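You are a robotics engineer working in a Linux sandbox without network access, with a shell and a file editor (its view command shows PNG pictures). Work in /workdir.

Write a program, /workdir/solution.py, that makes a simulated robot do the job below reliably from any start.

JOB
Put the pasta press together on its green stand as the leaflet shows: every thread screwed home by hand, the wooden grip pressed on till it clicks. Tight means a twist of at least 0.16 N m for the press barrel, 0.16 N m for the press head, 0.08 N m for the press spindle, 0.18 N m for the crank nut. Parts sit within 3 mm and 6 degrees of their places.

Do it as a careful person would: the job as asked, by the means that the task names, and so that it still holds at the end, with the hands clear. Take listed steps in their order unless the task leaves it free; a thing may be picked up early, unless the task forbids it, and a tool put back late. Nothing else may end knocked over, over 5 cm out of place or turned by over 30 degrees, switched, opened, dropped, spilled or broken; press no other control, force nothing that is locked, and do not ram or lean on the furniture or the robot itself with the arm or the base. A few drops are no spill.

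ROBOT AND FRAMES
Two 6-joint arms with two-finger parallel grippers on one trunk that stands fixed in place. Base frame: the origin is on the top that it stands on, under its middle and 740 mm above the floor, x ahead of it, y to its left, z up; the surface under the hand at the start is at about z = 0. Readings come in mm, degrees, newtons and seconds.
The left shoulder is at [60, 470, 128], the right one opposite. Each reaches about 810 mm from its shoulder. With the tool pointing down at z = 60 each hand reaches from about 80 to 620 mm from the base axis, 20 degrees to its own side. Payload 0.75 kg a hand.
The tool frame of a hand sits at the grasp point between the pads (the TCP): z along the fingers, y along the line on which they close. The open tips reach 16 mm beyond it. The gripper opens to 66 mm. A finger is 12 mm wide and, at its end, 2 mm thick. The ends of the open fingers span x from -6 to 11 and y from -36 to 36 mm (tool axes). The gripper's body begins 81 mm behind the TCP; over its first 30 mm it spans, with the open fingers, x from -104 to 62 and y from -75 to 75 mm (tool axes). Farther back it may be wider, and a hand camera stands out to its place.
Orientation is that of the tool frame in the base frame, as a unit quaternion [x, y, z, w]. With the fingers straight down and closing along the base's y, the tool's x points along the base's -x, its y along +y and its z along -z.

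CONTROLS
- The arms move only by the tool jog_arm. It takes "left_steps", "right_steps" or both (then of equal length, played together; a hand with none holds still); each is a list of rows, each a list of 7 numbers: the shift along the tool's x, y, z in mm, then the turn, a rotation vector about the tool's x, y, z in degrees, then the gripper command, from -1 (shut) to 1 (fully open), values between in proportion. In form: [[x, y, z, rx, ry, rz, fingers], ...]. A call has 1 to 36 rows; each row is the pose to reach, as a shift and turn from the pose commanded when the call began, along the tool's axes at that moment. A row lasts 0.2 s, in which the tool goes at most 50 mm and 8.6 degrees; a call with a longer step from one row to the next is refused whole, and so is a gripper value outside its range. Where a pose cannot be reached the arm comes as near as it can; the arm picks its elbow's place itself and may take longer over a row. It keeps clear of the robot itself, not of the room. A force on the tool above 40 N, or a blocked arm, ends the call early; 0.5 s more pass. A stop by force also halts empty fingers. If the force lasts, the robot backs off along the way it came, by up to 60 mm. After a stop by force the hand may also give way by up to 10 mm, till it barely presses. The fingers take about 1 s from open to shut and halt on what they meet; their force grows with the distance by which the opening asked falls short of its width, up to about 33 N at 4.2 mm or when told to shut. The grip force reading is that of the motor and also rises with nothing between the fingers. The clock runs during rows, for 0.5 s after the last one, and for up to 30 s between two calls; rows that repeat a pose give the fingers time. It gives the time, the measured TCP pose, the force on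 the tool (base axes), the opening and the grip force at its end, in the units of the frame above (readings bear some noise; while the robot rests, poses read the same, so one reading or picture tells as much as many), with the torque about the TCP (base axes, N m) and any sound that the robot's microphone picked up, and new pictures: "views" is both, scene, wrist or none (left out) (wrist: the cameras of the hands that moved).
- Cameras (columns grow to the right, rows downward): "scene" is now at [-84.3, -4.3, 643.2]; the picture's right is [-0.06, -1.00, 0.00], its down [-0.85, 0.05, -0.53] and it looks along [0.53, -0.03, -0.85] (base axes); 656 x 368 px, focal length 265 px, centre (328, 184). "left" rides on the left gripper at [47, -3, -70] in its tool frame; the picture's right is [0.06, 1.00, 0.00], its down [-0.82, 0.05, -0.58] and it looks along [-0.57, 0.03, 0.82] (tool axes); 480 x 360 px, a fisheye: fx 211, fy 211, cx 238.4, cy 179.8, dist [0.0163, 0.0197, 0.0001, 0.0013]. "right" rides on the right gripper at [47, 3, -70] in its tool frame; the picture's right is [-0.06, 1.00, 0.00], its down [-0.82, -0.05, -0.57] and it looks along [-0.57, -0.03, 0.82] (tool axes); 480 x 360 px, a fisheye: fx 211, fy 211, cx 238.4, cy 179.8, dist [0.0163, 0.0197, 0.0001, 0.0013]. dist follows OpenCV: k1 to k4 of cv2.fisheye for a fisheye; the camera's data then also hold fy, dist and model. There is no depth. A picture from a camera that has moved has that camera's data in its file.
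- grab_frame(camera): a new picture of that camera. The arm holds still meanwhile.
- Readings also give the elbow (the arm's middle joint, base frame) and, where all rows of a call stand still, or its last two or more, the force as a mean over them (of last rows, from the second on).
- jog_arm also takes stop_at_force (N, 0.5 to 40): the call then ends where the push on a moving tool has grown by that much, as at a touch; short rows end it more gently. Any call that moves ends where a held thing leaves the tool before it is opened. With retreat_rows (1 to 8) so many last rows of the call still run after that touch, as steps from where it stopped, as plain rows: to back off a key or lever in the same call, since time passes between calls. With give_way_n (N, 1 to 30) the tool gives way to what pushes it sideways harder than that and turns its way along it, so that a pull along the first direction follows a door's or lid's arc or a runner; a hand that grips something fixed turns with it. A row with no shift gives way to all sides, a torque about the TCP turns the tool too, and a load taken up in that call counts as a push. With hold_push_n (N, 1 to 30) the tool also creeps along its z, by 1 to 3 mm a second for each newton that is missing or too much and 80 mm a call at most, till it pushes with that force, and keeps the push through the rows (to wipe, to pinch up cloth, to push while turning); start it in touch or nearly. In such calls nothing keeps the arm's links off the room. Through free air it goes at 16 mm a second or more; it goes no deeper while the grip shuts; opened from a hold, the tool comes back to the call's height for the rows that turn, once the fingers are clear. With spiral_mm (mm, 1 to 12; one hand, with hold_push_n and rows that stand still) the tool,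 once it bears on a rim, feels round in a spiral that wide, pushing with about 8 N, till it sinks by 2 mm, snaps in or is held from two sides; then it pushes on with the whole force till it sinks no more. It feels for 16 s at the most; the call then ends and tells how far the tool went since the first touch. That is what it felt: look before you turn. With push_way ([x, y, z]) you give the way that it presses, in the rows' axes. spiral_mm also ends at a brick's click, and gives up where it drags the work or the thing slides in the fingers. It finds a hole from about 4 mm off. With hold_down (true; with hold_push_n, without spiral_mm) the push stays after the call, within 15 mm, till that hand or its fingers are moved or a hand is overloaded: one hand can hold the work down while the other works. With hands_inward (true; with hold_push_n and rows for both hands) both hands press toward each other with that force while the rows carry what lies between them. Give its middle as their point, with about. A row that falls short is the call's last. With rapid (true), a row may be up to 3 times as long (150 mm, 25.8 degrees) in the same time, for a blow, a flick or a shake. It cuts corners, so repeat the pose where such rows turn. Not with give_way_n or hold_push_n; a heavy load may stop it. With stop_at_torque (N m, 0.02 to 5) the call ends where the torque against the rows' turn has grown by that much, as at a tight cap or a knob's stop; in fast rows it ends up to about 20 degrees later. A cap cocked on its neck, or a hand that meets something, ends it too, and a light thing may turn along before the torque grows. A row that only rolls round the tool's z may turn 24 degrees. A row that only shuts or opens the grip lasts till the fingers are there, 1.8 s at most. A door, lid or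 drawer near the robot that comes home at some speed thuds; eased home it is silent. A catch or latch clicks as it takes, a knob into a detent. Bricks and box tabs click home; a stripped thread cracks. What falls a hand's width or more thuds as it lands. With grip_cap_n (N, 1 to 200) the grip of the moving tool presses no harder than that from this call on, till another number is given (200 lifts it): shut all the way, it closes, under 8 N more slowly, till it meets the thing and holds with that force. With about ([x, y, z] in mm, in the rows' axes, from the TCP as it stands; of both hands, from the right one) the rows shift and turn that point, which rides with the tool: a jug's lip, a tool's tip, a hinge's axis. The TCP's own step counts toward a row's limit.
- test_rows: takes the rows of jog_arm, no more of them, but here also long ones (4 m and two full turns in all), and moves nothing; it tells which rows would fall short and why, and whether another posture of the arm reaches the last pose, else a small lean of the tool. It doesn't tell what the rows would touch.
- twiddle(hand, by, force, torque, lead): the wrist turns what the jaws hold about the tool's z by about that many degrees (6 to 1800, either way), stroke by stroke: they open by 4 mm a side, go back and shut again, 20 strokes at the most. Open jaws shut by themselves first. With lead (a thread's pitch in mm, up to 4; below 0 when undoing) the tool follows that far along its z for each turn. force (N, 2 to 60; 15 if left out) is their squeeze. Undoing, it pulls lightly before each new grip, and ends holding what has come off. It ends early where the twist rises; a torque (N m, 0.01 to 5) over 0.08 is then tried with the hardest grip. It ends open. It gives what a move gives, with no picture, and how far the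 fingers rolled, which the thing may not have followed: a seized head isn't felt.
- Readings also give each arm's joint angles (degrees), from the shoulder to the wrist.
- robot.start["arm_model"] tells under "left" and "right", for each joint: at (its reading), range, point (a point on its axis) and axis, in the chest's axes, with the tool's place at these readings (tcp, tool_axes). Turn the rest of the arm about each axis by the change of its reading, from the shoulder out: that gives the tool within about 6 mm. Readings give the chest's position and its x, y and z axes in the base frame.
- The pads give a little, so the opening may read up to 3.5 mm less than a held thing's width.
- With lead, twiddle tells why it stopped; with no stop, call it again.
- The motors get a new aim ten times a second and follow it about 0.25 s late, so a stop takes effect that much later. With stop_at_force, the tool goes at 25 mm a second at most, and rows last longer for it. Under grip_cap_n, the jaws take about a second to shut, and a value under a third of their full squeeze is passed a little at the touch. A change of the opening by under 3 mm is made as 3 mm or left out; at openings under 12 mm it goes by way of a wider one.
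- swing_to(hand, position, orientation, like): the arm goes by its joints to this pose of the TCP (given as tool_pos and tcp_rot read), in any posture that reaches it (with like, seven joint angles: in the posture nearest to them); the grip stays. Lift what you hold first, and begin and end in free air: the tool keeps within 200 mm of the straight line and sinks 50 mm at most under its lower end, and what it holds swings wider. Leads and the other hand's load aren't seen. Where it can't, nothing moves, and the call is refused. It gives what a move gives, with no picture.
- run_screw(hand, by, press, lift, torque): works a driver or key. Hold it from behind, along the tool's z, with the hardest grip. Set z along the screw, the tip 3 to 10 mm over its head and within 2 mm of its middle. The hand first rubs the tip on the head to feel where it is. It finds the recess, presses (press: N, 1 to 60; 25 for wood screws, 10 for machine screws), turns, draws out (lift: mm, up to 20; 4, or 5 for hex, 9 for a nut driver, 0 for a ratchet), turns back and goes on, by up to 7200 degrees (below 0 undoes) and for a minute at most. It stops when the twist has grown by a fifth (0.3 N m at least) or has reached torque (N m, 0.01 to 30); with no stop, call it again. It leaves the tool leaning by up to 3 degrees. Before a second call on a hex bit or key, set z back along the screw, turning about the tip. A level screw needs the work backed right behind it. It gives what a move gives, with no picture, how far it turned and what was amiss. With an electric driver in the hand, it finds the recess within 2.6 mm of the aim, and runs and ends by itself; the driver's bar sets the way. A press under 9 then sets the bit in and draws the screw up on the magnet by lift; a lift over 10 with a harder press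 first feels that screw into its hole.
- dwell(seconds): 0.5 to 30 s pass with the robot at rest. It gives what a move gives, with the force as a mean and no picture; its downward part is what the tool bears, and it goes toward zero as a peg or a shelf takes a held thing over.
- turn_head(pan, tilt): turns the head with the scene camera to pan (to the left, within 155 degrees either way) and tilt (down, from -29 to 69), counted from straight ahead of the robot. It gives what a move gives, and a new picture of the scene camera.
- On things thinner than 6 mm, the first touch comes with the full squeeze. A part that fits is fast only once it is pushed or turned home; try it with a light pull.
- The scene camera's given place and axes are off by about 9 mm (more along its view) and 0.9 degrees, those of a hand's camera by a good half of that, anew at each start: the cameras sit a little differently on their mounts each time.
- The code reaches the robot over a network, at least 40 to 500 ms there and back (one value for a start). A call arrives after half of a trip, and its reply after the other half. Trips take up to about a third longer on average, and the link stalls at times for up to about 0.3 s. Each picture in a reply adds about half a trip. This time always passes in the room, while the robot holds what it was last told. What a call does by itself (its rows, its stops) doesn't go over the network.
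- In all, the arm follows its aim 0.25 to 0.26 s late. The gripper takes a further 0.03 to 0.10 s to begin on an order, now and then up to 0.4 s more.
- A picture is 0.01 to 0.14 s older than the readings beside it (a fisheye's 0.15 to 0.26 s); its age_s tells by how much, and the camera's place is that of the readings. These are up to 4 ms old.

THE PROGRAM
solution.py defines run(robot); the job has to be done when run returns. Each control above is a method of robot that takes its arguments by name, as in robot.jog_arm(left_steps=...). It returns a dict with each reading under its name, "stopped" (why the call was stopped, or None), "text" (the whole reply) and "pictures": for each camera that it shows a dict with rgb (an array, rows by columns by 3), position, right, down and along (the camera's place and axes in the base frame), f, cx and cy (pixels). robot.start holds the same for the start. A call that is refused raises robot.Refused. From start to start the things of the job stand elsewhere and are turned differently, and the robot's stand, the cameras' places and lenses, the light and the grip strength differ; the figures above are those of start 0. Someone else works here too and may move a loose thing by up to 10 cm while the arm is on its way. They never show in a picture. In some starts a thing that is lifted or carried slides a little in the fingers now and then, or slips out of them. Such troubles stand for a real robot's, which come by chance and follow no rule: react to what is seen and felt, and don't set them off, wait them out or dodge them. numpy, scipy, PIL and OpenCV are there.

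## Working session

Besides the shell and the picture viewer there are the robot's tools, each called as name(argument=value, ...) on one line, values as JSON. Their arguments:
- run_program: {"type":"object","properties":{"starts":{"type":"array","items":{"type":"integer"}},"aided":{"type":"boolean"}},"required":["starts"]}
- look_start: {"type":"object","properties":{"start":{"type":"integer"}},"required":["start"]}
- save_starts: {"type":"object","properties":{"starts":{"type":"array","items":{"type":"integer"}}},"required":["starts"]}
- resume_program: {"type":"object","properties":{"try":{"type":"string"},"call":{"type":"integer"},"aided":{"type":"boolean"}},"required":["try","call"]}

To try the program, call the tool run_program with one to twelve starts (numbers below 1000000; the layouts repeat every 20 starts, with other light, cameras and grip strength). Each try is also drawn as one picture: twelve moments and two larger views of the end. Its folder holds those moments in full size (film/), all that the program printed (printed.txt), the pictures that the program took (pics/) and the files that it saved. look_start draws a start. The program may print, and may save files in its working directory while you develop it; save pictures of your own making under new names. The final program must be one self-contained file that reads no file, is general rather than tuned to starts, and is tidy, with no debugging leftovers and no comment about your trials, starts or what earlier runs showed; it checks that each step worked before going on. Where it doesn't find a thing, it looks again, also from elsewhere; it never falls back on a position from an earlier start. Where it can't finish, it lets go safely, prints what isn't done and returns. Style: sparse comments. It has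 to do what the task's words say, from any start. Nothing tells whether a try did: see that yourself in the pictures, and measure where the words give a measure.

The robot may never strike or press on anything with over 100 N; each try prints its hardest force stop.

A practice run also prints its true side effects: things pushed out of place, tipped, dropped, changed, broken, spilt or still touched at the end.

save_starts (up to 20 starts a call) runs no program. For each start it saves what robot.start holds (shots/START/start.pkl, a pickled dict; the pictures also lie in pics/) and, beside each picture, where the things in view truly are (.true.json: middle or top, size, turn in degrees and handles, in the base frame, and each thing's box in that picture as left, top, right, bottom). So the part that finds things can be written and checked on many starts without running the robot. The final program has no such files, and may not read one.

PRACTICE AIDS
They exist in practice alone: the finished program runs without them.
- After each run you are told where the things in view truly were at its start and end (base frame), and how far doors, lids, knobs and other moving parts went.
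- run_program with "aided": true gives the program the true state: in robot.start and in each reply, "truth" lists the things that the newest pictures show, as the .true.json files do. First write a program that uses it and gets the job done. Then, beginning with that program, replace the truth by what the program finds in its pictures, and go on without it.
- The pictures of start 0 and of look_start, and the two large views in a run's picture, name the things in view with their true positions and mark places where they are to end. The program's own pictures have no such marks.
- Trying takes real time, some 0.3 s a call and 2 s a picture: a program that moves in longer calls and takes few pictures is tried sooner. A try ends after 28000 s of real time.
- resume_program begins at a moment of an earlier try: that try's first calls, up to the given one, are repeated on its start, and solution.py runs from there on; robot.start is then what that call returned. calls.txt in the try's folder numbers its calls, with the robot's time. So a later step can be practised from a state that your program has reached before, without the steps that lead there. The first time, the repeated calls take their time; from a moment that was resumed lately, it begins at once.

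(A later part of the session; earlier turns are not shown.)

run_program(starts=[1000,1001,1002,1003,1004,1005,1006,1007,1008,1009,1010,1011])

```text
start 1000: the program ran to its end; ended at 1293 s after 582 calls; force stops 0; side effects: none; picture: runs/069_start1000/film.png
truly, at the start (base frame, mm): spaghetti die middle [434.0, 326.0, 8.0], turned 26.0 degrees; blue piston middle [279.0, 239.0, 31.0], turned -145.0 degrees; press crank middle [485.0, -53.0, 17.0], turned -72.0 degrees; press barrel middle [202.0, 147.0, 27.0], turned 4.0 degrees; press head middle [200.0, -122.0, 17.0], turned 103.0 degrees; press spindle middle [467.0, 89.0, 13.0], turned -24.0 degrees; crank nut middle [429.0, -314.0, 7.0], turned 126.0 degrees; wooden crank grip middle [187.0, -266.0, 12.0], turned 170.0 degrees; spindle holder middle [420.0, -170.0, 16.0], turned -90.0 degrees; pasta press leaflet middle [641.0, -103.0, 133.0], turned -88.0 degrees
truly, at the end (base frame, mm): press crank middle [358.0, 15.0, 246.0], turned 77.0 degrees; press barrel middle [350.0, -20.0, 136.0], turned -13.0 degrees; press head middle [350.0, -20.0, 194.0], turned 119.0 degrees; press spindle middle [350.0, -20.0, 212.0], turned 78.0 degrees; crank nut middle [350.0, -20.0, 248.0], turned 101.0 degrees; wooden crank grip middle [367.0, 54.0, 267.0], turned -109.0 degrees; spindle holder middle [420.0, -170.0, 16.0], turned -90.0 degrees
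The pasta press is put together.

start 1001: the program ran to its end; ended at 1317 s after 559 calls; force stops 0; side effects: none; picture: runs/069_start1001/film.png
truly, at the start (base frame, mm): spaghetti die middle [367.0, 308.0, 8.0], turned 45.0 degrees; blue piston middle [239.0, -33.0, 31.0], turned -123.0 degrees; press crank middle [97.0, -129.0, 17.0], turned -97.0 degrees; press barrel middle [486.0, 39.0, 27.0], turned -167.0 degrees; press head middle [226.0, 132.0, 17.0], turned 117.0 degrees; press spindle middle [219.0, -219.0, 13.0], turned 117.0 degrees; crank nut middle [520.0, -179.0, 7.0], turned -18.0 degrees; wooden crank grip middle [291.0, -210.0, 12.0], turned 73.0 degrees; spindle holder middle [420.0, -70.0, 16.0], turned -90.0 degrees; pasta press leaflet middle [664.0, -10.0, 133.0], turned -90.0 degrees
truly, at the end (base frame, mm): press crank middle [377.0, 56.0, 246.0], turned -42.0 degrees; press barrel middle [350.0, 80.0, 136.0], turned 92.0 degrees; press head middle [350.0, 80.0, 194.0], turned 124.0 degrees; press spindle middle [350.0, 80.0, 212.0], turned 49.0 degrees; crank nut middle [350.0, 80.0, 248.0], turned -63.0 degrees; wooden crank grip middle [407.0, 30.0, 267.0], turned -139.0 degrees
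The pasta press is put together.

start 1002: the program ran to its end; ended at 1576 s after 618 calls; force stops 0; side effects: none; picture: runs/069_start1002/film.png
truly, at the start (base frame, mm): spaghetti die middle [334.0, -194.0, 8.0], turned 149.0 degrees; blue piston middle [387.0, 290.0, 31.0], turned -100.0 degrees; press crank middle [139.0, -44.0, 17.0], turned 32.0 degrees; press barrel middle [413.0, 133.0, 27.0], turned -166.0 degrees; press head middle [133.0, 230.0, 17.0], turned 157.0 degrees; press spindle middle [293.0, 156.0, 13.0], turned 58.0 degrees; crank nut middle [537.0, -203.0, 7.0], turned 82.0 degrees; wooden crank grip middle [115.0, -127.0, 12.0], turned -92.0 degrees; spindle holder middle [420.0, -170.0, 16.0], turned -90.0 degrees; pasta press leaflet middle [612.0, 80.0, 133.0], turned -83.0 degrees
truly, at the end (base frame, mm): press crank middle [383.0, -5.0, 246.0], turned 24.0 degrees; press barrel middle [350.0, -20.0, 136.0], turned -6.0 degrees; press head middle [350.0, -20.0, 194.0], turned -76.0 degrees; press spindle middle [350.0, -20.0, 212.0], turned -66.0 degrees; crank nut middle [350.0, -20.0, 248.0], turned 79.0 degrees; wooden crank grip middle [419.0, 11.0, 267.0], turned -135.0 degrees; spindle holder middle [420.0, -170.0, 16.0], turned -90.0 degrees
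The pasta press is put together.

start 1003: the program ran to its end; ended at 1320 s after 613 calls; force stops 0; side effects: none; picture: runs/069_start1003/film.png
truly, at the start (base frame, mm): spaghetti die middle [101.0, 27.0, 8.0], turned 102.0 degrees; blue piston middle [245.0, 131.0, 31.0], turned 92.0 degrees; press crank middle [396.0, -296.0, 17.0], turned -37.0 degrees; press barrel middle [381.0, 187.0, 27.0], turned 4.0 degrees; press head middle [237.0, 215.0, 17.0], turned 19.0 degrees; press spindle middle [325.0, -161.0, 13.0], turned 158.0 degrees; crank nut middle [449.0, 55.0, 7.0], turned -21.0 degrees; wooden crank grip middle [225.0, 44.0, 12.0], turned 55.0 degrees; spindle holder middle [420.0, -120.0, 16.0], turned -90.0 degrees; pasta press leaflet middle [580.0, -43.0, 133.0], turned -90.0 degrees
truly, at the end (base frame, mm): press crank middle [357.0, -6.0, 246.0], turned -79.0 degrees; press barrel middle [350.0, 30.0, 136.0], turned -95.0 degrees; press head middle [350.0, 30.0, 194.0], turned -18.0 degrees; press spindle middle [350.0, 30.0, 212.0], turned 102.0 degrees; crank nut middle [350.0, 30.0, 248.0], turned 98.0 degrees; wooden crank grip middle [365.0, -45.0, 267.0], turned 134.0 degrees; spindle holder middle [420.0, -120.0, 16.0], turned -90.0 degrees
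The pasta press is put together.

start 1004: the program ran to its end; ended at 1323 s after 571 calls; force stops 0; side effects: none; picture: runs/069_start1004/film.png
truly, at the start (base frame, mm): spaghetti die middle [281.0, -65.0, 8.0], turned 70.0 degrees; blue piston middle [148.0, 136.0, 31.0], turned -120.0 degrees; press crank middle [346.0, -197.0, 17.0], turned -12.0 degrees; press barrel middle [315.0, 345.0, 27.0], turned 86.0 degrees; press head middle [117.0, 55.0, 17.0], turned 171.0 degrees; press spindle middle [196.0, 215.0, 13.0], turned -17.0 degrees; crank nut middle [418.0, 196.0, 7.0], turned 63.0 degrees; wooden crank grip middle [376.0, -99.0, 12.0], turned 51.0 degrees; spindle holder middle [370.0, -20.0, 16.0], turned -90.0 degrees; pasta press leaflet middle [578.0, 143.0, 133.0], turned -89.0 degrees
truly, at the end (base frame, mm): press crank middle [323.0, 102.0, 246.0], turned -50.0 degrees; press barrel middle [300.0, 130.0, 136.0], turned -10.0 degrees; press head middle [300.0, 130.0, 194.0], turned -130.0 degrees; press spindle middle [300.0, 130.0, 212.0], turned -49.0 degrees; crank nut middle [300.0, 130.0, 248.0], turned 138.0 degrees; wooden crank grip middle [349.0, 72.0, 267.0], turned -126.0 degrees; pasta press leaflet middle [578.0, 143.0, 133.0], turned -89.0 degrees
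The pasta press is put together.

start 1005: the program ran to its end; ended at 1425 s after 553 calls; force stops 0; side effects: none; picture: runs/069_start1005/film.png
truly, at the start (base frame, mm): spaghetti die middle [191.0, 168.0, 8.0], turned 167.0 degrees; blue piston middle [294.0, 189.0, 31.0], turned -146.0 degrees; press crank middle [151.0, -24.0, 17.0], turned -37.0 degrees; press barrel middle [436.0, 55.0, 27.0], turned -145.0 degrees; press head middle [273.0, 284.0, 17.0], turned 4.0 degrees; press spindle middle [16.0, -137.0, 13.0], turned 64.0 degrees; crank nut middle [302.0, -161.0, 7.0], turned 149.0 degrees; wooden crank grip middle [349.0, -255.0, 12.0], turned -164.0 degrees; spindle holder middle [370.0, -170.0, 16.0], turned -90.0 degrees; pasta press leaflet middle [614.0, -3.0, 133.0], turned -90.0 degrees
truly, at the end (base frame, mm): press crank middle [307.0, 16.0, 246.0], turned 78.0 degrees; press barrel middle [300.0, -20.0, 136.0], turned -43.0 degrees; press head middle [300.0, -20.0, 194.0], turned 12.0 degrees; press spindle middle [300.0, -20.0, 212.0], turned 79.0 degrees; crank nut middle [300.0, -20.0, 248.0], turned 161.0 degrees; wooden crank grip middle [316.0, 54.0, 267.0], turned -109.0 degrees; spindle holder middle [370.0, -170.0, 16.0], turned -90.0 degrees
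The pasta press is put together.

start 1006: the program ran to its end; ended at 1346 s after 624 calls; force stops 0; side effects: none; picture: runs/069_start1006/film.png
truly, at the start (base frame, mm): spaghetti die middle [424.0, 350.0, 8.0], turned -139.0 degrees; blue piston middle [120.0, 139.0, 31.0], turned -180.0 degrees; press crank middle [196.0, 36.0, 17.0], turned 108.0 degrees; press barrel middle [492.0, 89.0, 27.0], turned -7.0 degrees; press head middle [402.0, 254.0, 17.0], turned -120.0 degrees; press spindle middle [294.0, -186.0, 13.0], turned -151.0 degrees; crank nut middle [409.0, -195.0, 7.0], turned 39.0 degrees; wooden crank grip middle [518.0, -302.0, 12.0], turned -32.0 degrees; spindle holder middle [420.0, -120.0, 16.0], turned -90.0 degrees
truly, at the end (base frame, mm): press crank middle [366.0, -3.0, 246.0], turned -64.0 degrees; press barrel middle [350.0, 30.0, 136.0], turned 30.0 degrees; press head middle [350.0, 30.0, 194.0], turned -175.0 degrees; press spindle middle [350.0, 30.0, 212.0], turned 27.0 degrees; crank nut middle [350.0, 30.0, 248.0], turned -63.0 degrees; wooden crank grip middle [383.0, -38.0, 267.0], turned -125.0 degrees; spindle holder middle [420.0, -120.0, 16.0], turned -90.0 degrees
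The pasta press is put together.

start 1007: the program ran to its end; ended at 1472 s after 659 calls; force stops 0; side effects: none; picture: runs/069_start1007/film.png
truly, at the start (base frame, mm): spaghetti die middle [93.0, 8.0, 8.0], turned 107.0 degrees; blue piston middle [245.0, -40.0, 31.0], turned -175.0 degrees; press crank middle [480.0, -325.0, 17.0], turned -164.0 degrees; press barrel middle [477.0, 68.0, 27.0], turned -79.0 degrees; press head middle [283.0, 317.0, 17.0], turned -108.0 degrees; press spindle middle [450.0, -38.0, 13.0], turned -149.0 degrees; crank nut middle [256.0, -117.0, 7.0], turned -113.0 degrees; wooden crank grip middle [264.0, -191.0, 12.0], turned -135.0 degrees; spindle holder middle [420.0, -170.0, 16.0], turned -90.0 degrees; pasta press leaflet middle [650.0, 47.0, 133.0], turned -91.0 degrees
truly, at the end (base frame, mm): press crank middle [348.0, 16.0, 246.0], turned 93.0 degrees; press barrel middle [350.0, -20.0, 136.0], turned 92.0 degrees; press head middle [350.0, -20.0, 194.0], turned 112.0 degrees; press spindle middle [350.0, -20.0, 212.0], turned 4.0 degrees; crank nut middle [350.0, -20.0, 248.0], turned -63.0 degrees; wooden crank grip middle [346.0, 56.0, 267.0], turned -107.0 degrees; spindle holder middle [420.0, -170.0, 16.0], turned -90.0 degrees
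The pasta press is put together.

start 1008: the program ran to its end; ended at 1545 s after 598 calls; force stops 0; side effects: none; picture: runs/069_start1008/film.png
truly, at the start (base frame, mm): spaghetti die middle [351.0, 193.0, 8.0], turned 178.0 degrees; blue piston middle [193.0, 78.0, 31.0], turned 158.0 degrees; press crank middle [218.0, -142.0, 17.0], turned -39.0 degrees; press barrel middle [412.0, 309.0, 27.0], turned 179.0 degrees; press head middle [122.0, -60.0, 17.0], turned -4.0 degrees; press spindle middle [140.0, -248.0, 13.0], turned 133.0 degrees; crank nut middle [263.0, -252.0, 7.0], turned -75.0 degrees; wooden crank grip middle [436.0, -107.0, 12.0], turned 168.0 degrees; spindle holder middle [370.0, -170.0, 16.0], turned -90.0 degrees; pasta press leaflet middle [603.0, -41.0, 133.0], turned -93.0 degrees
truly, at the end (base frame, mm): press crank middle [329.0, -42.0, 246.0], turned -38.0 degrees; press barrel middle [300.0, -20.0, 136.0], turned -23.0 degrees; press head middle [300.0, -20.0, 194.0], turned 46.0 degrees; press spindle middle [300.0, -20.0, 212.0], turned 53.0 degrees; crank nut middle [300.0, -20.0, 248.0], turned -14.0 degrees; wooden crank grip middle [360.0, -66.0, 267.0], turned 149.0 degrees; spindle holder middle [370.0, -170.0, 16.0], turned -90.0 degrees
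The pasta press is put together.

start 1009: the program ran to its end; ended at 1269 s after 560 calls; force stops 0; side effects: none; picture: runs/069_start1009/film.png
truly, at the start (base frame, mm): spaghetti die middle [413.0, 121.0, 8.0], turned -66.0 degrees; blue piston middle [327.0, 252.0, 31.0], turned 19.0 degrees; press crank middle [224.0, -106.0, 17.0], turned -31.0 degrees; press barrel middle [398.0, 354.0, 27.0], turned -122.0 degrees; press head middle [180.0, 298.0, 17.0], turned -81.0 degrees; press spindle middle [146.0, 122.0, 13.0], turned -136.0 degrees; crank nut middle [288.0, -214.0, 7.0], turned 107.0 degrees; wooden crank grip middle [185.0, 32.0, 12.0], turned 124.0 degrees; spindle holder middle [370.0, -70.0, 16.0], turned -90.0 degrees; pasta press leaflet middle [582.0, 53.0, 133.0], turned -87.0 degrees
truly, at the end (base frame, mm): press crank middle [295.0, 44.0, 246.0], turned -98.0 degrees; press barrel middle [300.0, 80.0, 136.0], turned 119.0 degrees; press head middle [300.0, 80.0, 194.0], turned 26.0 degrees; press spindle middle [300.0, 80.0, 212.0], turned -97.0 degrees; crank nut middle [300.0, 80.0, 248.0], turned -37.0 degrees; wooden crank grip middle [289.0, 5.0, 267.0], turned -128.0 degrees; spindle holder middle [370.0, -70.0, 16.0], turned -90.0 degrees
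The pasta press is put together.

start 1010: the program ran to its end; ended at 1373 s after 650 calls; force stops 0; side effects: none; picture: runs/069_start1010/film.png
truly, at the start (base frame, mm): spaghetti die middle [257.0, 251.0, 8.0], turned -59.0 degrees; blue piston middle [228.0, 103.0, 31.0], turned -38.0 degrees; press crank middle [131.0, -120.0, 17.0], turned 97.0 degrees; press barrel middle [104.0, 220.0, 27.0], turned -160.0 degrees; press head middle [436.0, 272.0, 17.0], turned -60.0 degrees; press spindle middle [474.0, 22.0, 13.0], turned 84.0 degrees; crank nut middle [451.0, 149.0, 7.0], turned 123.0 degrees; wooden crank grip middle [391.0, -183.0, 12.0], turned 117.0 degrees; pasta press leaflet middle [645.0, 74.0, 133.0], turned -89.0 degrees
truly, at the end (base frame, mm): press crank middle [376.0, 54.0, 246.0], turned -45.0 degrees; press barrel middle [350.0, 80.0, 136.0], turned 52.0 degrees; press head middle [350.0, 80.0, 194.0], turned -91.0 degrees; press spindle middle [350.0, 80.0, 212.0], turned 47.0 degrees; crank nut middle [350.0, 80.0, 248.0], turned -175.0 degrees; wooden crank grip middle [404.0, 26.0, 267.0], turned -118.0 degrees
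The pasta press is put together.

start 1011: the program ran to its end; ended at 1431 s after 561 calls; force stops 0; side effects: none; picture: runs/069_start1011/film.png
truly, at the start (base frame, mm): spaghetti die middle [182.0, 326.0, 8.0], turned -134.0 degrees; blue piston middle [350.0, 166.0, 31.0], turned 125.0 degrees; press crank middle [141.0, 75.0, 17.0], turned -60.0 degrees; press barrel middle [186.0, 214.0, 27.0], turned 90.0 degrees; press head middle [422.0, 27.0, 17.0], turned -37.0 degrees; press spindle middle [358.0, 269.0, 13.0], turned -131.0 degrees; crank nut middle [231.0, -122.0, 7.0], turned 42.0 degrees; wooden crank grip middle [351.0, -223.0, 12.0], turned 141.0 degrees; spindle holder middle [370.0, -120.0, 16.0], turned -90.0 degrees; pasta press leaflet middle [586.0, 62.0, 133.0], turned -93.0 degrees
truly, at the end (base frame, mm): press crank middle [308.0, -6.0, 246.0], turned -78.0 degrees; press barrel middle [300.0, 30.0, 136.0], turned -29.0 degrees; press head middle [300.0, 30.0, 194.0], turned 20.0 degrees; press spindle middle [300.0, 30.0, 212.0], turned -77.0 degrees; crank nut middle [300.0, 30.0, 248.0], turned 60.0 degrees; wooden crank grip middle [316.0, -44.0, 267.0], turned -121.0 degrees; spindle holder middle [370.0, -120.0, 16.0], turned -90.0 degrees
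The pasta press is put together.
```

```bash
cd /workdir; cmp solution.py dev/old/solution_065.py && echo same; ls runs/069_start1000 runs/069_start1000/film; head -20 runs/069_start1000/calls.txt | cut -c1-220; tail -30 runs/069_start1000/calls.txt | cut -c1-220; cat dev/turns.py
```

```text
same
runs/069_start1000:
calls.txt
film
film.png
pics
printed.txt
solution.py

runs/069_start1000/film:
00_0s.png
01_40s.png
02_90s.png
03_138s.png
04_202s.png
05_282s.png
06_447s.png
07_621s.png
08_812s.png
09_953s.png
10_1117s.png
11_1293s.png
1 3.0 s jog_arm
2 5.2 s jog_arm
3 7.5 s jog_arm
4 9.8 s jog_arm
5 14.9 s jog_arm
6 18.4 s jog_arm
7 20.7 s jog_arm
8 23.0 s jog_arm
9 27.5 s jog_arm
10 30.6 s jog_arm
11 33.3 s jog_arm
12 36.8 s jog_arm
13 40.1 s jog_arm
14 42.9 s jog_arm
15 46.0 s jog_arm
16 50.8 s jog_arm
17 55.4 s jog_arm
18 58.7 s jog_arm
19 61.3 s jog_arm
20 64.7 s jog_arm
553 1241.7 s jog_arm
554 1242.5 s jog_arm
555 1243.3 s jog_arm
556 1244.1 s jog_arm
557 1244.9 s jog_arm
558 1245.7 s jog_arm
559 1246.6 s jog_arm
560 1248.6 s jog_arm
561 1248.8 s grab_frame
562 1251.9 s jog_arm
563 1253.2 s jog_arm
564 1253.3 s grab_frame
565 1254.7 s jog_arm
566 1255.7 s jog_arm
567 1257.7 s jog_arm
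568 1263.3 s jog_arm
569 1265.7 s jog_arm
570 1267.3 s jog_arm
571 1269.3 s jog_arm
572 1271.0 s jog_arm
573 1272.6 s jog_arm
574 1274.2 s jog_arm
575 1275.8 s jog_arm
576 1277.4 s jog_arm
577 1279.0 s jog_arm
578 1280.5 s jog_arm
579 1283.9 s jog_arm
580 1286.8 s jog_arm
581 1291.6 s jog_arm
582 1292.9 s jog_arm
"""dev only: true turn of each thread between engagement and the end, relative to its parent"""
import sys,glob,re; sys.path.insert(0,'/workdir/dev')
from logger import load
from devtools import NAME
PAR={'barrel':None,'head':'barrel','spindle':'head','nut':'spindle'}; EXP={'barrel':180,'head':0,'spindle':180,'nut':0}
def check(run):
    tr=open(run+'/trace.txt').read().split('\n'); out=[]
    hist={}; T={}
    for name,kw,r,t in load(run):
        for x in r.get('truth') or []: T[NAME[x['name']]]=x; hist.setdefault(NAME[x['name']],[]).append((kw['n'],x['yaw'],x['centre'][2]))
    def at(p,n,after=False):
        h=hist[p]; c=[x for x in h if x[0]<=n]; return c[-1][1]
    for p in PAR:
        n0=[int(l.split()[0]) for l in tr if f' strokes {p} ' in l]
        if not n0: continue
        n0=n0[0]; rel=lambda n: at(p,n)-(at(PAR[p],n) if PAR[p] else 0)
        nd=[int(l.split()[0]) for l in tr if f' DONE {p} ' in l]
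        w=lambda a:(a+180)%360-180
        S=[re.search(r'Tz (\S+)',l).group(1)+'*'*('stopped' in l) for l in tr if ' stroke ' in l and nd and n0<int(l.split()[0])<=nd[0]][-4:]
        out.append(f"{p} {w(rel(nd[0])-rel(n0)-EXP[p]) if nd else 0:.0f}/{w(rel(9999)-rel(n0)-EXP[p]):.0f} ({' '.join(S)})")
    print(run[-12:],' | '.join(out))
for a in sys.argv[1:]:
    for run in sorted(glob.glob(f'/workdir/runs/{a}*')): check(run)
```

View /workdir/runs/069_start1000/film.png

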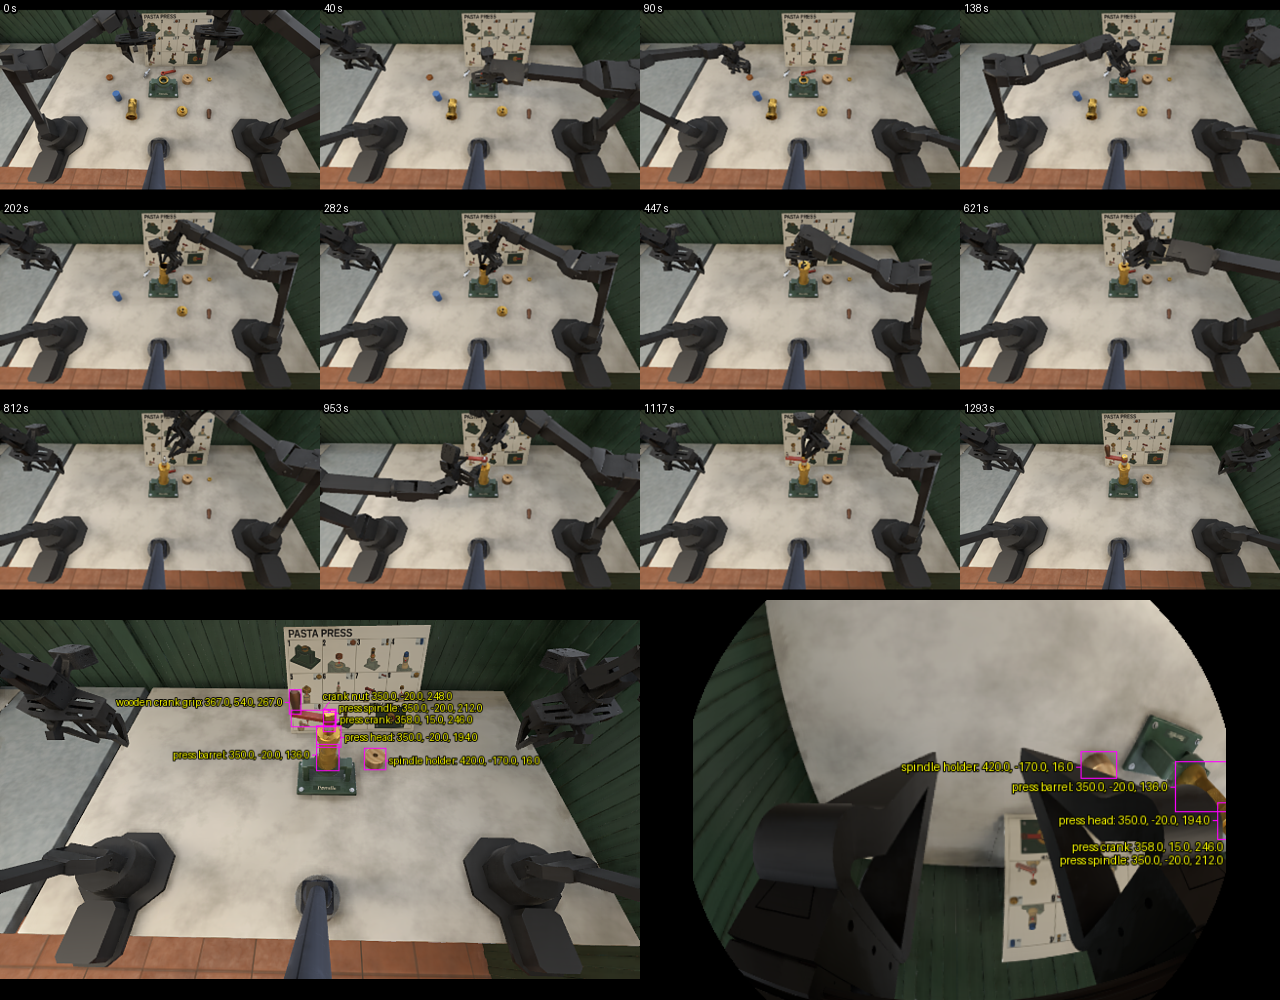

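```bash
cd /workdir; python3 - <<'EOF'
from PIL import Image, ImageDraw
import glob
runs=sorted(glob.glob('runs/069_*'))
W,H=480,270
S=Image.new('RGB',(W*3,H*4))
for i,r in enumerate(runs):
    f=sorted(glob.glob(r+'/film/*'))[-1]; im=Image.open(f).convert('RGB').resize((W,H),Image.LANCZOS)
    ImageDraw.Draw(im).text((4,4),r[-4:],fill=(255,255,0)); S.paste(im,((i%3)*W,(i//3)*H))
S.save('v/ends069.png')
EOF
for r in runs/069_*; do echo $r $(ls $r/pics | wc -l) $(grep -vc "jog_arm\|grab_frame" $r/calls.txt); done; ls runs/069_start1000/pics | head
```

```text
runs/069_start1000 282 0
runs/069_start1001 264 0
runs/069_start1002 308 2
runs/069_start1003 284 0
runs/069_start1004 278 1
runs/069_start1005 280 0
runs/069_start1006 286 0
runs/069_start1007 346 2
runs/069_start1008 294 1
runs/069_start1009 262 0
runs/069_start1010 310 2
runs/069_start1011 286 1
000_left.json
000_left.png
000_right.json
000_right.png
000_scene.json
000_scene.png
002_left.json
002_left.png
004_left.json
004_left.png
```

View /workdir/v/ends069.png

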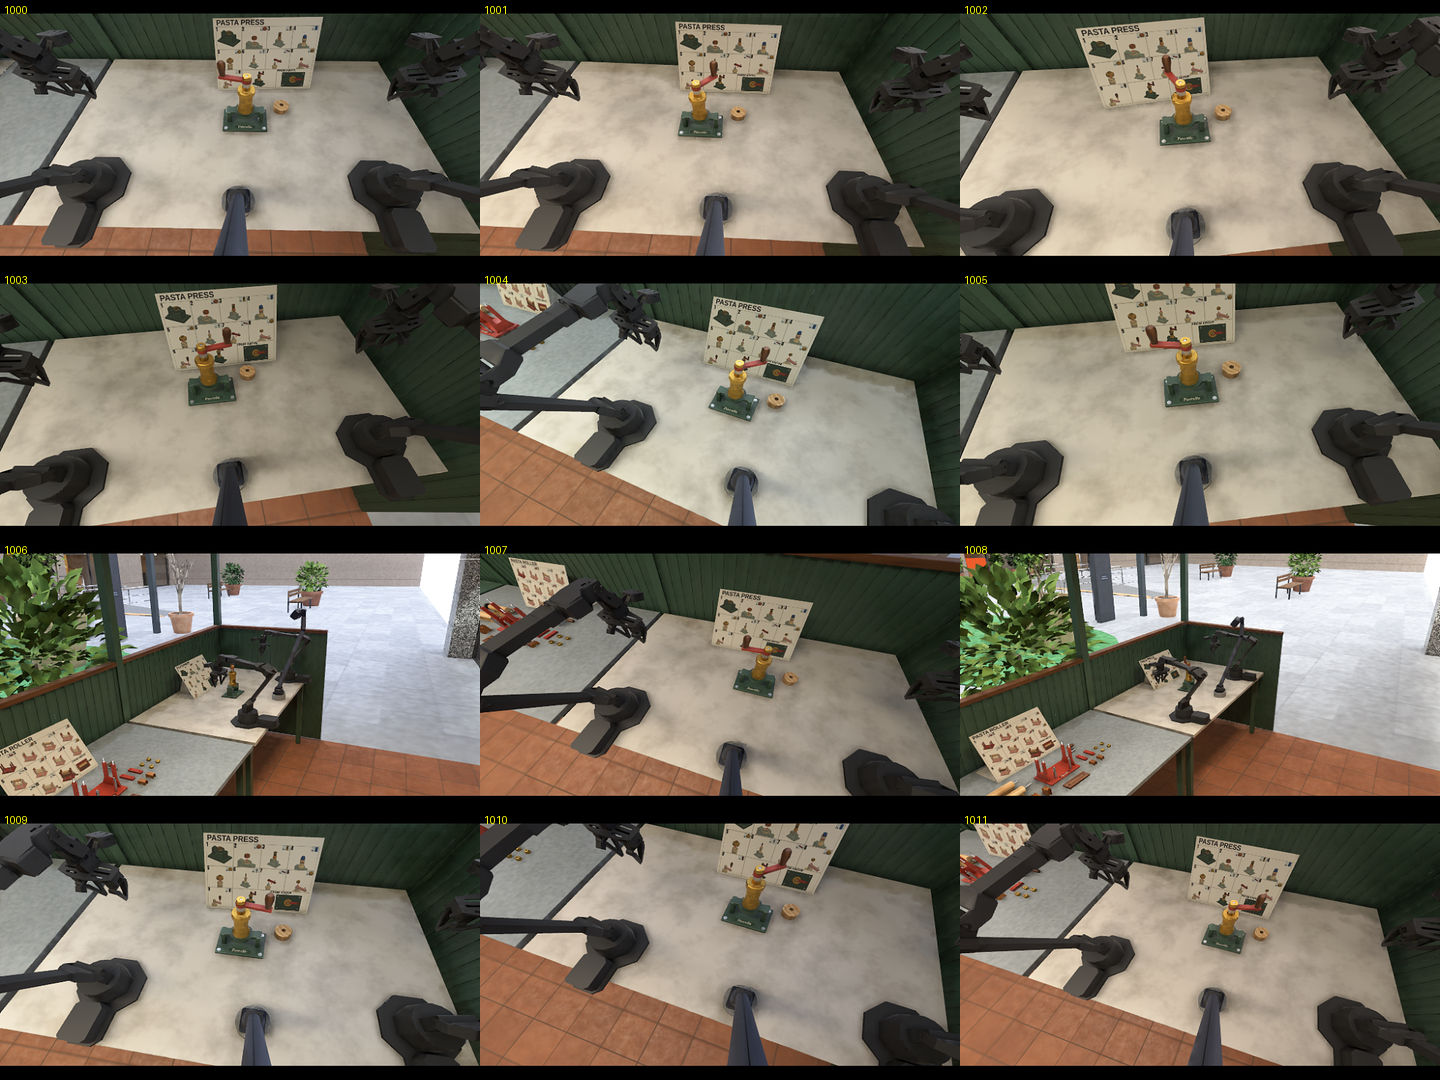

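```bash
cd /workdir; sed -n 1800,2070p solution.py
```

```text
                self.room.poses[name] = frame(self.axis(name) + fit.pose[2, 3] * UP, rz(yaw_of(fit.pose)))
                return fit.pose[2, 3]
        self.room.forget(name)
        raise Trouble(f'the {name} is not on the press')

    def inspect_piston(self, view):
        """Looks for the piston's blue top down in the barrel."""
        mouth = self.axis('piston') + SEATS['piston'].rim * UP
        for swing in (None, 30, -30):
            view = view if swing is None else self.view_of(mouth + 2 * UP, 150, 70, swing)
            if view:
                inner, rim = (view.project(circle(*mouth[:2], radius, mouth[2], 4)[0]) for radius in (5, 21.5))
                red, _, blue = sample(view.rgb, inner).mean(0)
                if blue > 1.15 * red and share(view, 'blue', rim) < 0.15:
                    return
        self.room.poses['piston'][2, 3] = mouth[2]
        self.room.forget('piston')
        raise Trouble('the piston is not down in the barrel')

    def accept(self, name, view=None):
        """Checks that a part has come to rest in its seat."""
        seat = SEATS[name]
        self.room.poses[name] = frame(self.axis(name) + seat.rests * UP, rz(self.yaw))
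        if name == 'piston':
            self.inspect_piston(view)
        else:
            self.inspect(name, (seat.rests, seat.rim, seat.home), view)
        self.built.append(name)

    def place(self, name):
        """Fetches a part and leaves it in its seat. One that was lost over its seat is looked for there first."""
        room, mouth = self.room, self.axis(name) + (SEATS[name].rim - 3) * UP
        seen = room.last_seen.get(name, np.zeros(3))
        if name not in room.poses and np.linalg.norm((seen - mouth - 35 * UP) / [60, 60, 75]) < 1:
            with suppress(Trouble):
                return self.accept(name)
            self.examine(name, mouth)
        if name == 'crank' and not (name in room.poses and room.poses[name][2, 3] > SEATS['head'].home):
            self.find_square()
        arm = self.fetch(name, self.seating_cost(name))
        room.heard = ''
        self.insert(arm, name)
        room.poses[name] = arm.load
        self.let_go(arm, backed(arm.tool, 32))
        self.accept(name, arm.view)

    def gauge(self, name, view=None):
        """Measures how high a part sits on its thread."""
        seat = SEATS[name]
        return self.inspect(name, np.linspace(seat.home, seat.rests, int((seat.rests - seat.home) / 5) + 2), view)

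    def strokes(self, name):
        """The best hand for screwing a part, with its lean and the ends of its stroke."""
        seat, (width, high), options = SEATS[name], HOLDS[name][0], []
        for arm in self.arms:
            for lean, half, off in product((20, 25, 30, 35), (60, 45), (0, 15, -15)):
                first, last = self.bearing(arm, name) + np.array([off + half, off - half]) * DEG
                poses = [hand_at(self.axis(name) + (z + high) * UP, azimuth, lean * DEG)
                         for z in (seat.rests + 5, seat.home) for azimuth in np.linspace(first, last, 5)]
                cost = ((lean - 20) / 20) ** 2 + (60 - half) / 20
                options.append((cost, arm, poses, min(OPEN, width + 12), (lean * DEG, first, last)))
        best = self.cheapest(options, {*self.built, 'stand'} - {'grip'})
        if best is None:
            raise Trouble(f'no hand can turn the {name}')
        return best[1], *best[2]

    def screw(self, name):
        """Screws a part home stroke by stroke, until it resists twice running with more than the twist asked."""
        seat, (turns, twist), (width, high), poses = SEATS[name], THREADS[name], HOLDS[name][0], self.room.poses
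        arm, lean, first, last = self.strokes(name)
        axis, lead, wide = self.axis(name), (seat.rests - seat.home) / turns, min(OPEN, width + 12)
        top = poses[name][2, 3] if poses[name][2, 3] < seat.rests - 2 else seat.rests

        def hand(azimuth, turned):
            return hand_at(axis + (max(top - lead * turned, seat.home) + high) * UP, azimuth, lean)

        def stroke(turned, angle, limit):
            arm.settle(hand(first, turned), PAD, 1.2, 2.0)
            arm.grip(0)
            if abs(arm.gap - width) > 3.5:
                raise Trouble(f'the fingers missed the {name}')
            start, angles = heading(arm.tool), np.linspace(0, angle, int(angle / (7 * DEG)) + 2)[1:]
            arm.follow([hand(first - a, turned + a / (2 * np.pi)) for a in angles], hold=1, stop_at_torque=limit)
            stop, turned = arm.stopped, turned + wrap(start - heading(arm.tool)) / (2 * np.pi)
            arm.grip(wide)
            if stop and 'torque' not in stop:
                raise Trouble(f'the hand was stopped while it turned the {name}')
            return bool(stop), turned

        self.use(arm)
        middle = (first + last) / 2
        arm.travel(backed(hand(middle, 0), 40), opening=wide)
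        arm.line(hand(middle, 0), 6)
        turned, stops = 0.0, 0
        while stops < 2 and turned < turns + 1:
            self.swing(arm, hand, first, turned)
            resisted, turned = stroke(turned, first - last, twist + 0.03)
            stops = stops + 1 if resisted else 0
        self.swing(arm, hand, first, turned)
        stroke(turned, 30 * DEG, 2.5 * twist)
        arm.line(backed(arm.target, 32), 8, look=True)
        height = self.gauge(name, arm.view)
        if height > seat.rests - 2:
            self.built.remove(name)
        if height > seat.home + 2.2:
            raise Trouble(f'the {name} is not screwed home')

    def swing(self, arm, hand, azimuth, turned):
        now = heading(arm.target)
        arm.follow([hand(now + wrap(azimuth - now) * t, turned)
                    for t in np.linspace(0, 1, int(abs(wrap(azimuth - now)) / (7.5 * DEG)) + 2)])

    def press(self, name, point, azimuths, opening, force, done):
        """Presses a point down with the fingertips, ever harder, until done(height, force) or up to a force."""
        options = []
        for arm, lean in product(self.arms, range(10, 56, 5)):
            for azimuth in azimuths(arm):
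                R = pointing(azimuth, lean * DEG)
                T = frame(point - R @ TIP, R)
                options.append(((lean / 30) ** 2, arm, [shifted(T, up * UP) for up in (-5, 30)], opening, T))
        best = self.cheapest(options, [*self.built, 'stand'])
        if best is None:
            raise Trouble(f'no hand can press the {name}')
        _, arm, T = best
        self.use(arm)
        arm.travel(shifted(T, 30 * UP), opening=opening)
        arm.line(shifted(T, 7 * UP), 5)
        arm.settle(shifted(T, 6 * UP), TIP, 0.8, 2.5)
        for depth in range(4, 84, 4):
            arm.line(shifted(T, -depth * UP), 2, hold=2)
            if arm.stopped or arm.force[2] > force or done(carry(arm.tool, TIP)[2], arm.force[2]):
                break
        arm.line(shifted(T, 35 * UP), 6, look=True)
        return arm

    def find_square(self):
        spindle, sightings = self.room.poses['spindle'], []
        for arm in sorted(self.arms, key=lambda arm: arm.parked):
            for swing in (-45, -15, 15, 45):
                view = len(sightings) < 4 and self.look_at(arm, spindle[:3, 3] + 65 * UP, 125, 40, swing)
                fit = view and Fit(view, SHAPES['spindle'], spindle, spread(1, 0.1), self.room.bodies(['spindle']))
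                if fit and fit.score > 0.6:
                    sightings.append((view, fit.pose[:3, 3]))
        if len(sightings) < 2:
            raise Trouble("the spindle's square cannot be made out")
        self.square = square_yaw(sightings)

    def press_crank(self):
        seat, crank = SEATS['crank'], self.room.poses['crank']
        yaw = yaw_of(crank)
        arm = self.press('crank', carry(crank, (-5, 0, 13)), lambda arm: (yaw, yaw + np.pi), 15, 24,
                         lambda height, force: height < seat.home + 13.5 and force > 8)
        height = self.inspect('crank', (seat.home, seat.rests, seat.rim), arm.view)
        if height > seat.taken:
            self.built.remove('crank')
        if height > seat.home + 3:
            raise Trouble('the crank is not down on its square')

    def sight_crank(self):
        """Measures where the mounted crank points, and keeps count of how far it has been turned back."""
        poses = self.room.poses
        crank, others = poses['crank'], self.room.bodies(['crank', 'grip'])
        for swing in (0, 40, -40):
            view = self.view_of(carry(crank, (45, 0, 14)), 170, 50, swing)
            if view:
                fits = [Fit(view, SHAPES['crank'], crank @ frame(R=rz(turn)), spread(0.8, (0.3, 0.3, 4)), others, 12)
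                        for turn in np.arange(-48, 49, 8) * DEG]
                fit = max(fits, key=lambda fit: fit.score)
                if fit.score > 0.65:
                    self.slack = max(0, self.slack + between(crank, fit.pose)[5])
                    poses['crank'] = frame(crank[:3, 3], rz(yaw_of(fit.pose)))
                    if 'grip' in self.built:
                        poses['grip'][:2, 3] = self.axis('grip')[:2]
                    return
        raise Trouble('the crank cannot be made out on the press')

    def keep_tight(self, name='nut'):
        """A crank that has been turned back has slackened the spindle; screwing the nut on draws it tight again."""
        self.sight_crank()
        if self.slack > 2.5 * DEG:
            self.screw(name)
            self.slack = 0.0
            self.sight_crank()

    def press_grip(self):
        def clicked(*_):
            return 'snap' in self.room.heard or 'click' in self.room.heard

        seat, top = SEATS['grip'], carry(self.room.poses['grip'], (0, 0, 52))
        swings = np.array([0, 20, -20]) * DEG
        arm = self.press('grip', top, lambda arm: self.bearing(arm, 'grip') + swings, 0, 35, clicked)
        if self.inspect('grip', (seat.home, seat.low), arm.view) > seat.home + 3 or not clicked():
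            raise Trouble('the grip has not clicked home')

    def mount(self, name):
        if name == 'grip':
            self.keep_tight()
        if name not in self.built:
            self.place(name)
        elif name in THREADS:
            self.gauge(name)
        if name in THREADS:
            self.screw(name)
        elif name == 'crank':
            self.press_crank()
        elif name == 'grip':
            self.press_grip()
        self.room.poses[name][2, 3] = SEATS[name].home

    def recover(self, name):
        """Draws the hands back and empties them."""
        for arm in sorted(self.arms, key=lambda arm: bool(arm.held)):
            for _ in range(0 if arm.parked else 3):
                with suppress(Trouble):
                    if not arm.held:
                        arm.grip(min(OPEN, max(arm.opening, arm.gap + 14)))
                    arm.draw_back()
                    if arm.held:
                        self.use(arm)
                        self.put_down(arm)
                    break
        for arm in self.arms:
            if arm.held:
                raise DeadEnd(f'the {arm.held} cannot be put down')
        if name not in self.room.poses:
            self.built = [other for other in self.built if other != name]
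            self.robot.dwell(seconds=4)

    def make_room(self, name):
        """Moves a part away that would be hard to get at beside the finished press."""
        poses = self.room.poses
        if name in poses:
            poses['column'] = poses['stand']
            later = self.best_grasp(name, tidy(name, poses[name]))
            del poses['column']
            if later is None or later[0] > 1.7:
                self.shift(name)

    def persist(self, action, name, tries):
        for attempt in range(tries):
            try:
                return action(name)
            except Trouble:
                self.recover(name)
                if attempt == tries - 1:
                    raise

    def withdraw(self):
        """Parks the hands, after lowering whatever they still hold."""
        for arm in self.arms:
            with suppress(Trouble, self.robot.Refused):
                if arm.held:
                    arm.line(shifted(arm.tool, -carry(arm.tool, arm.cloud())[:, 2].min() * UP), 5, stop_at_force=12)
                    self.let_go(arm, backed(arm.tool, 40))
                self.park(arm)


def run(robot):
    press, todo = Assembly(robot), list(SEATS)
    try:
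        press.survey()
        for name in todo[2:]:
            press.persist(press.make_room, name, 4)
        while todo:
            press.persist(press.mount, todo[0], 9)
            todo.pop(0)
        press.persist(press.keep_tight, 'nut', 3)
        print('The pasta press is put together.')
    except (Trouble, DeadEnd, robot.Refused) as trouble:
        print(f"Stopped: {trouble}. Not done: {', '.join(todo) or 'the last check that the spindle is tight'}.")
    press.withdraw()
```

```bash
cd /workdir; ls v | head -40; ls start0/pics; for r in runs/069_*; do echo $r $(grep -v "jog_arm\|grab_frame" $r/calls.txt | tr '\n' ';'); done
```

```text
006_start2.png
006_start4.png
006_start9.png
a.png
ends069.png
scenes0.png
scenes1.png
000_left.json
000_left.png
000_right.json
000_right.png
000_scene.json
000_scene.png
runs/069_start1000
runs/069_start1001
runs/069_start1002 266 700.1 s dwell;280 740.8 s dwell;
runs/069_start1003
runs/069_start1004 351 830.1 s dwell;
runs/069_start1005
runs/069_start1006
runs/069_start1007 69 178.6 s dwell;87 222.1 s dwell;
runs/069_start1008 28 115.9 s dwell;
runs/069_start1009
runs/069_start1010 63 170.7 s dwell;81 212.3 s dwell;
runs/069_start1011 340 905.6 s dwell;
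```

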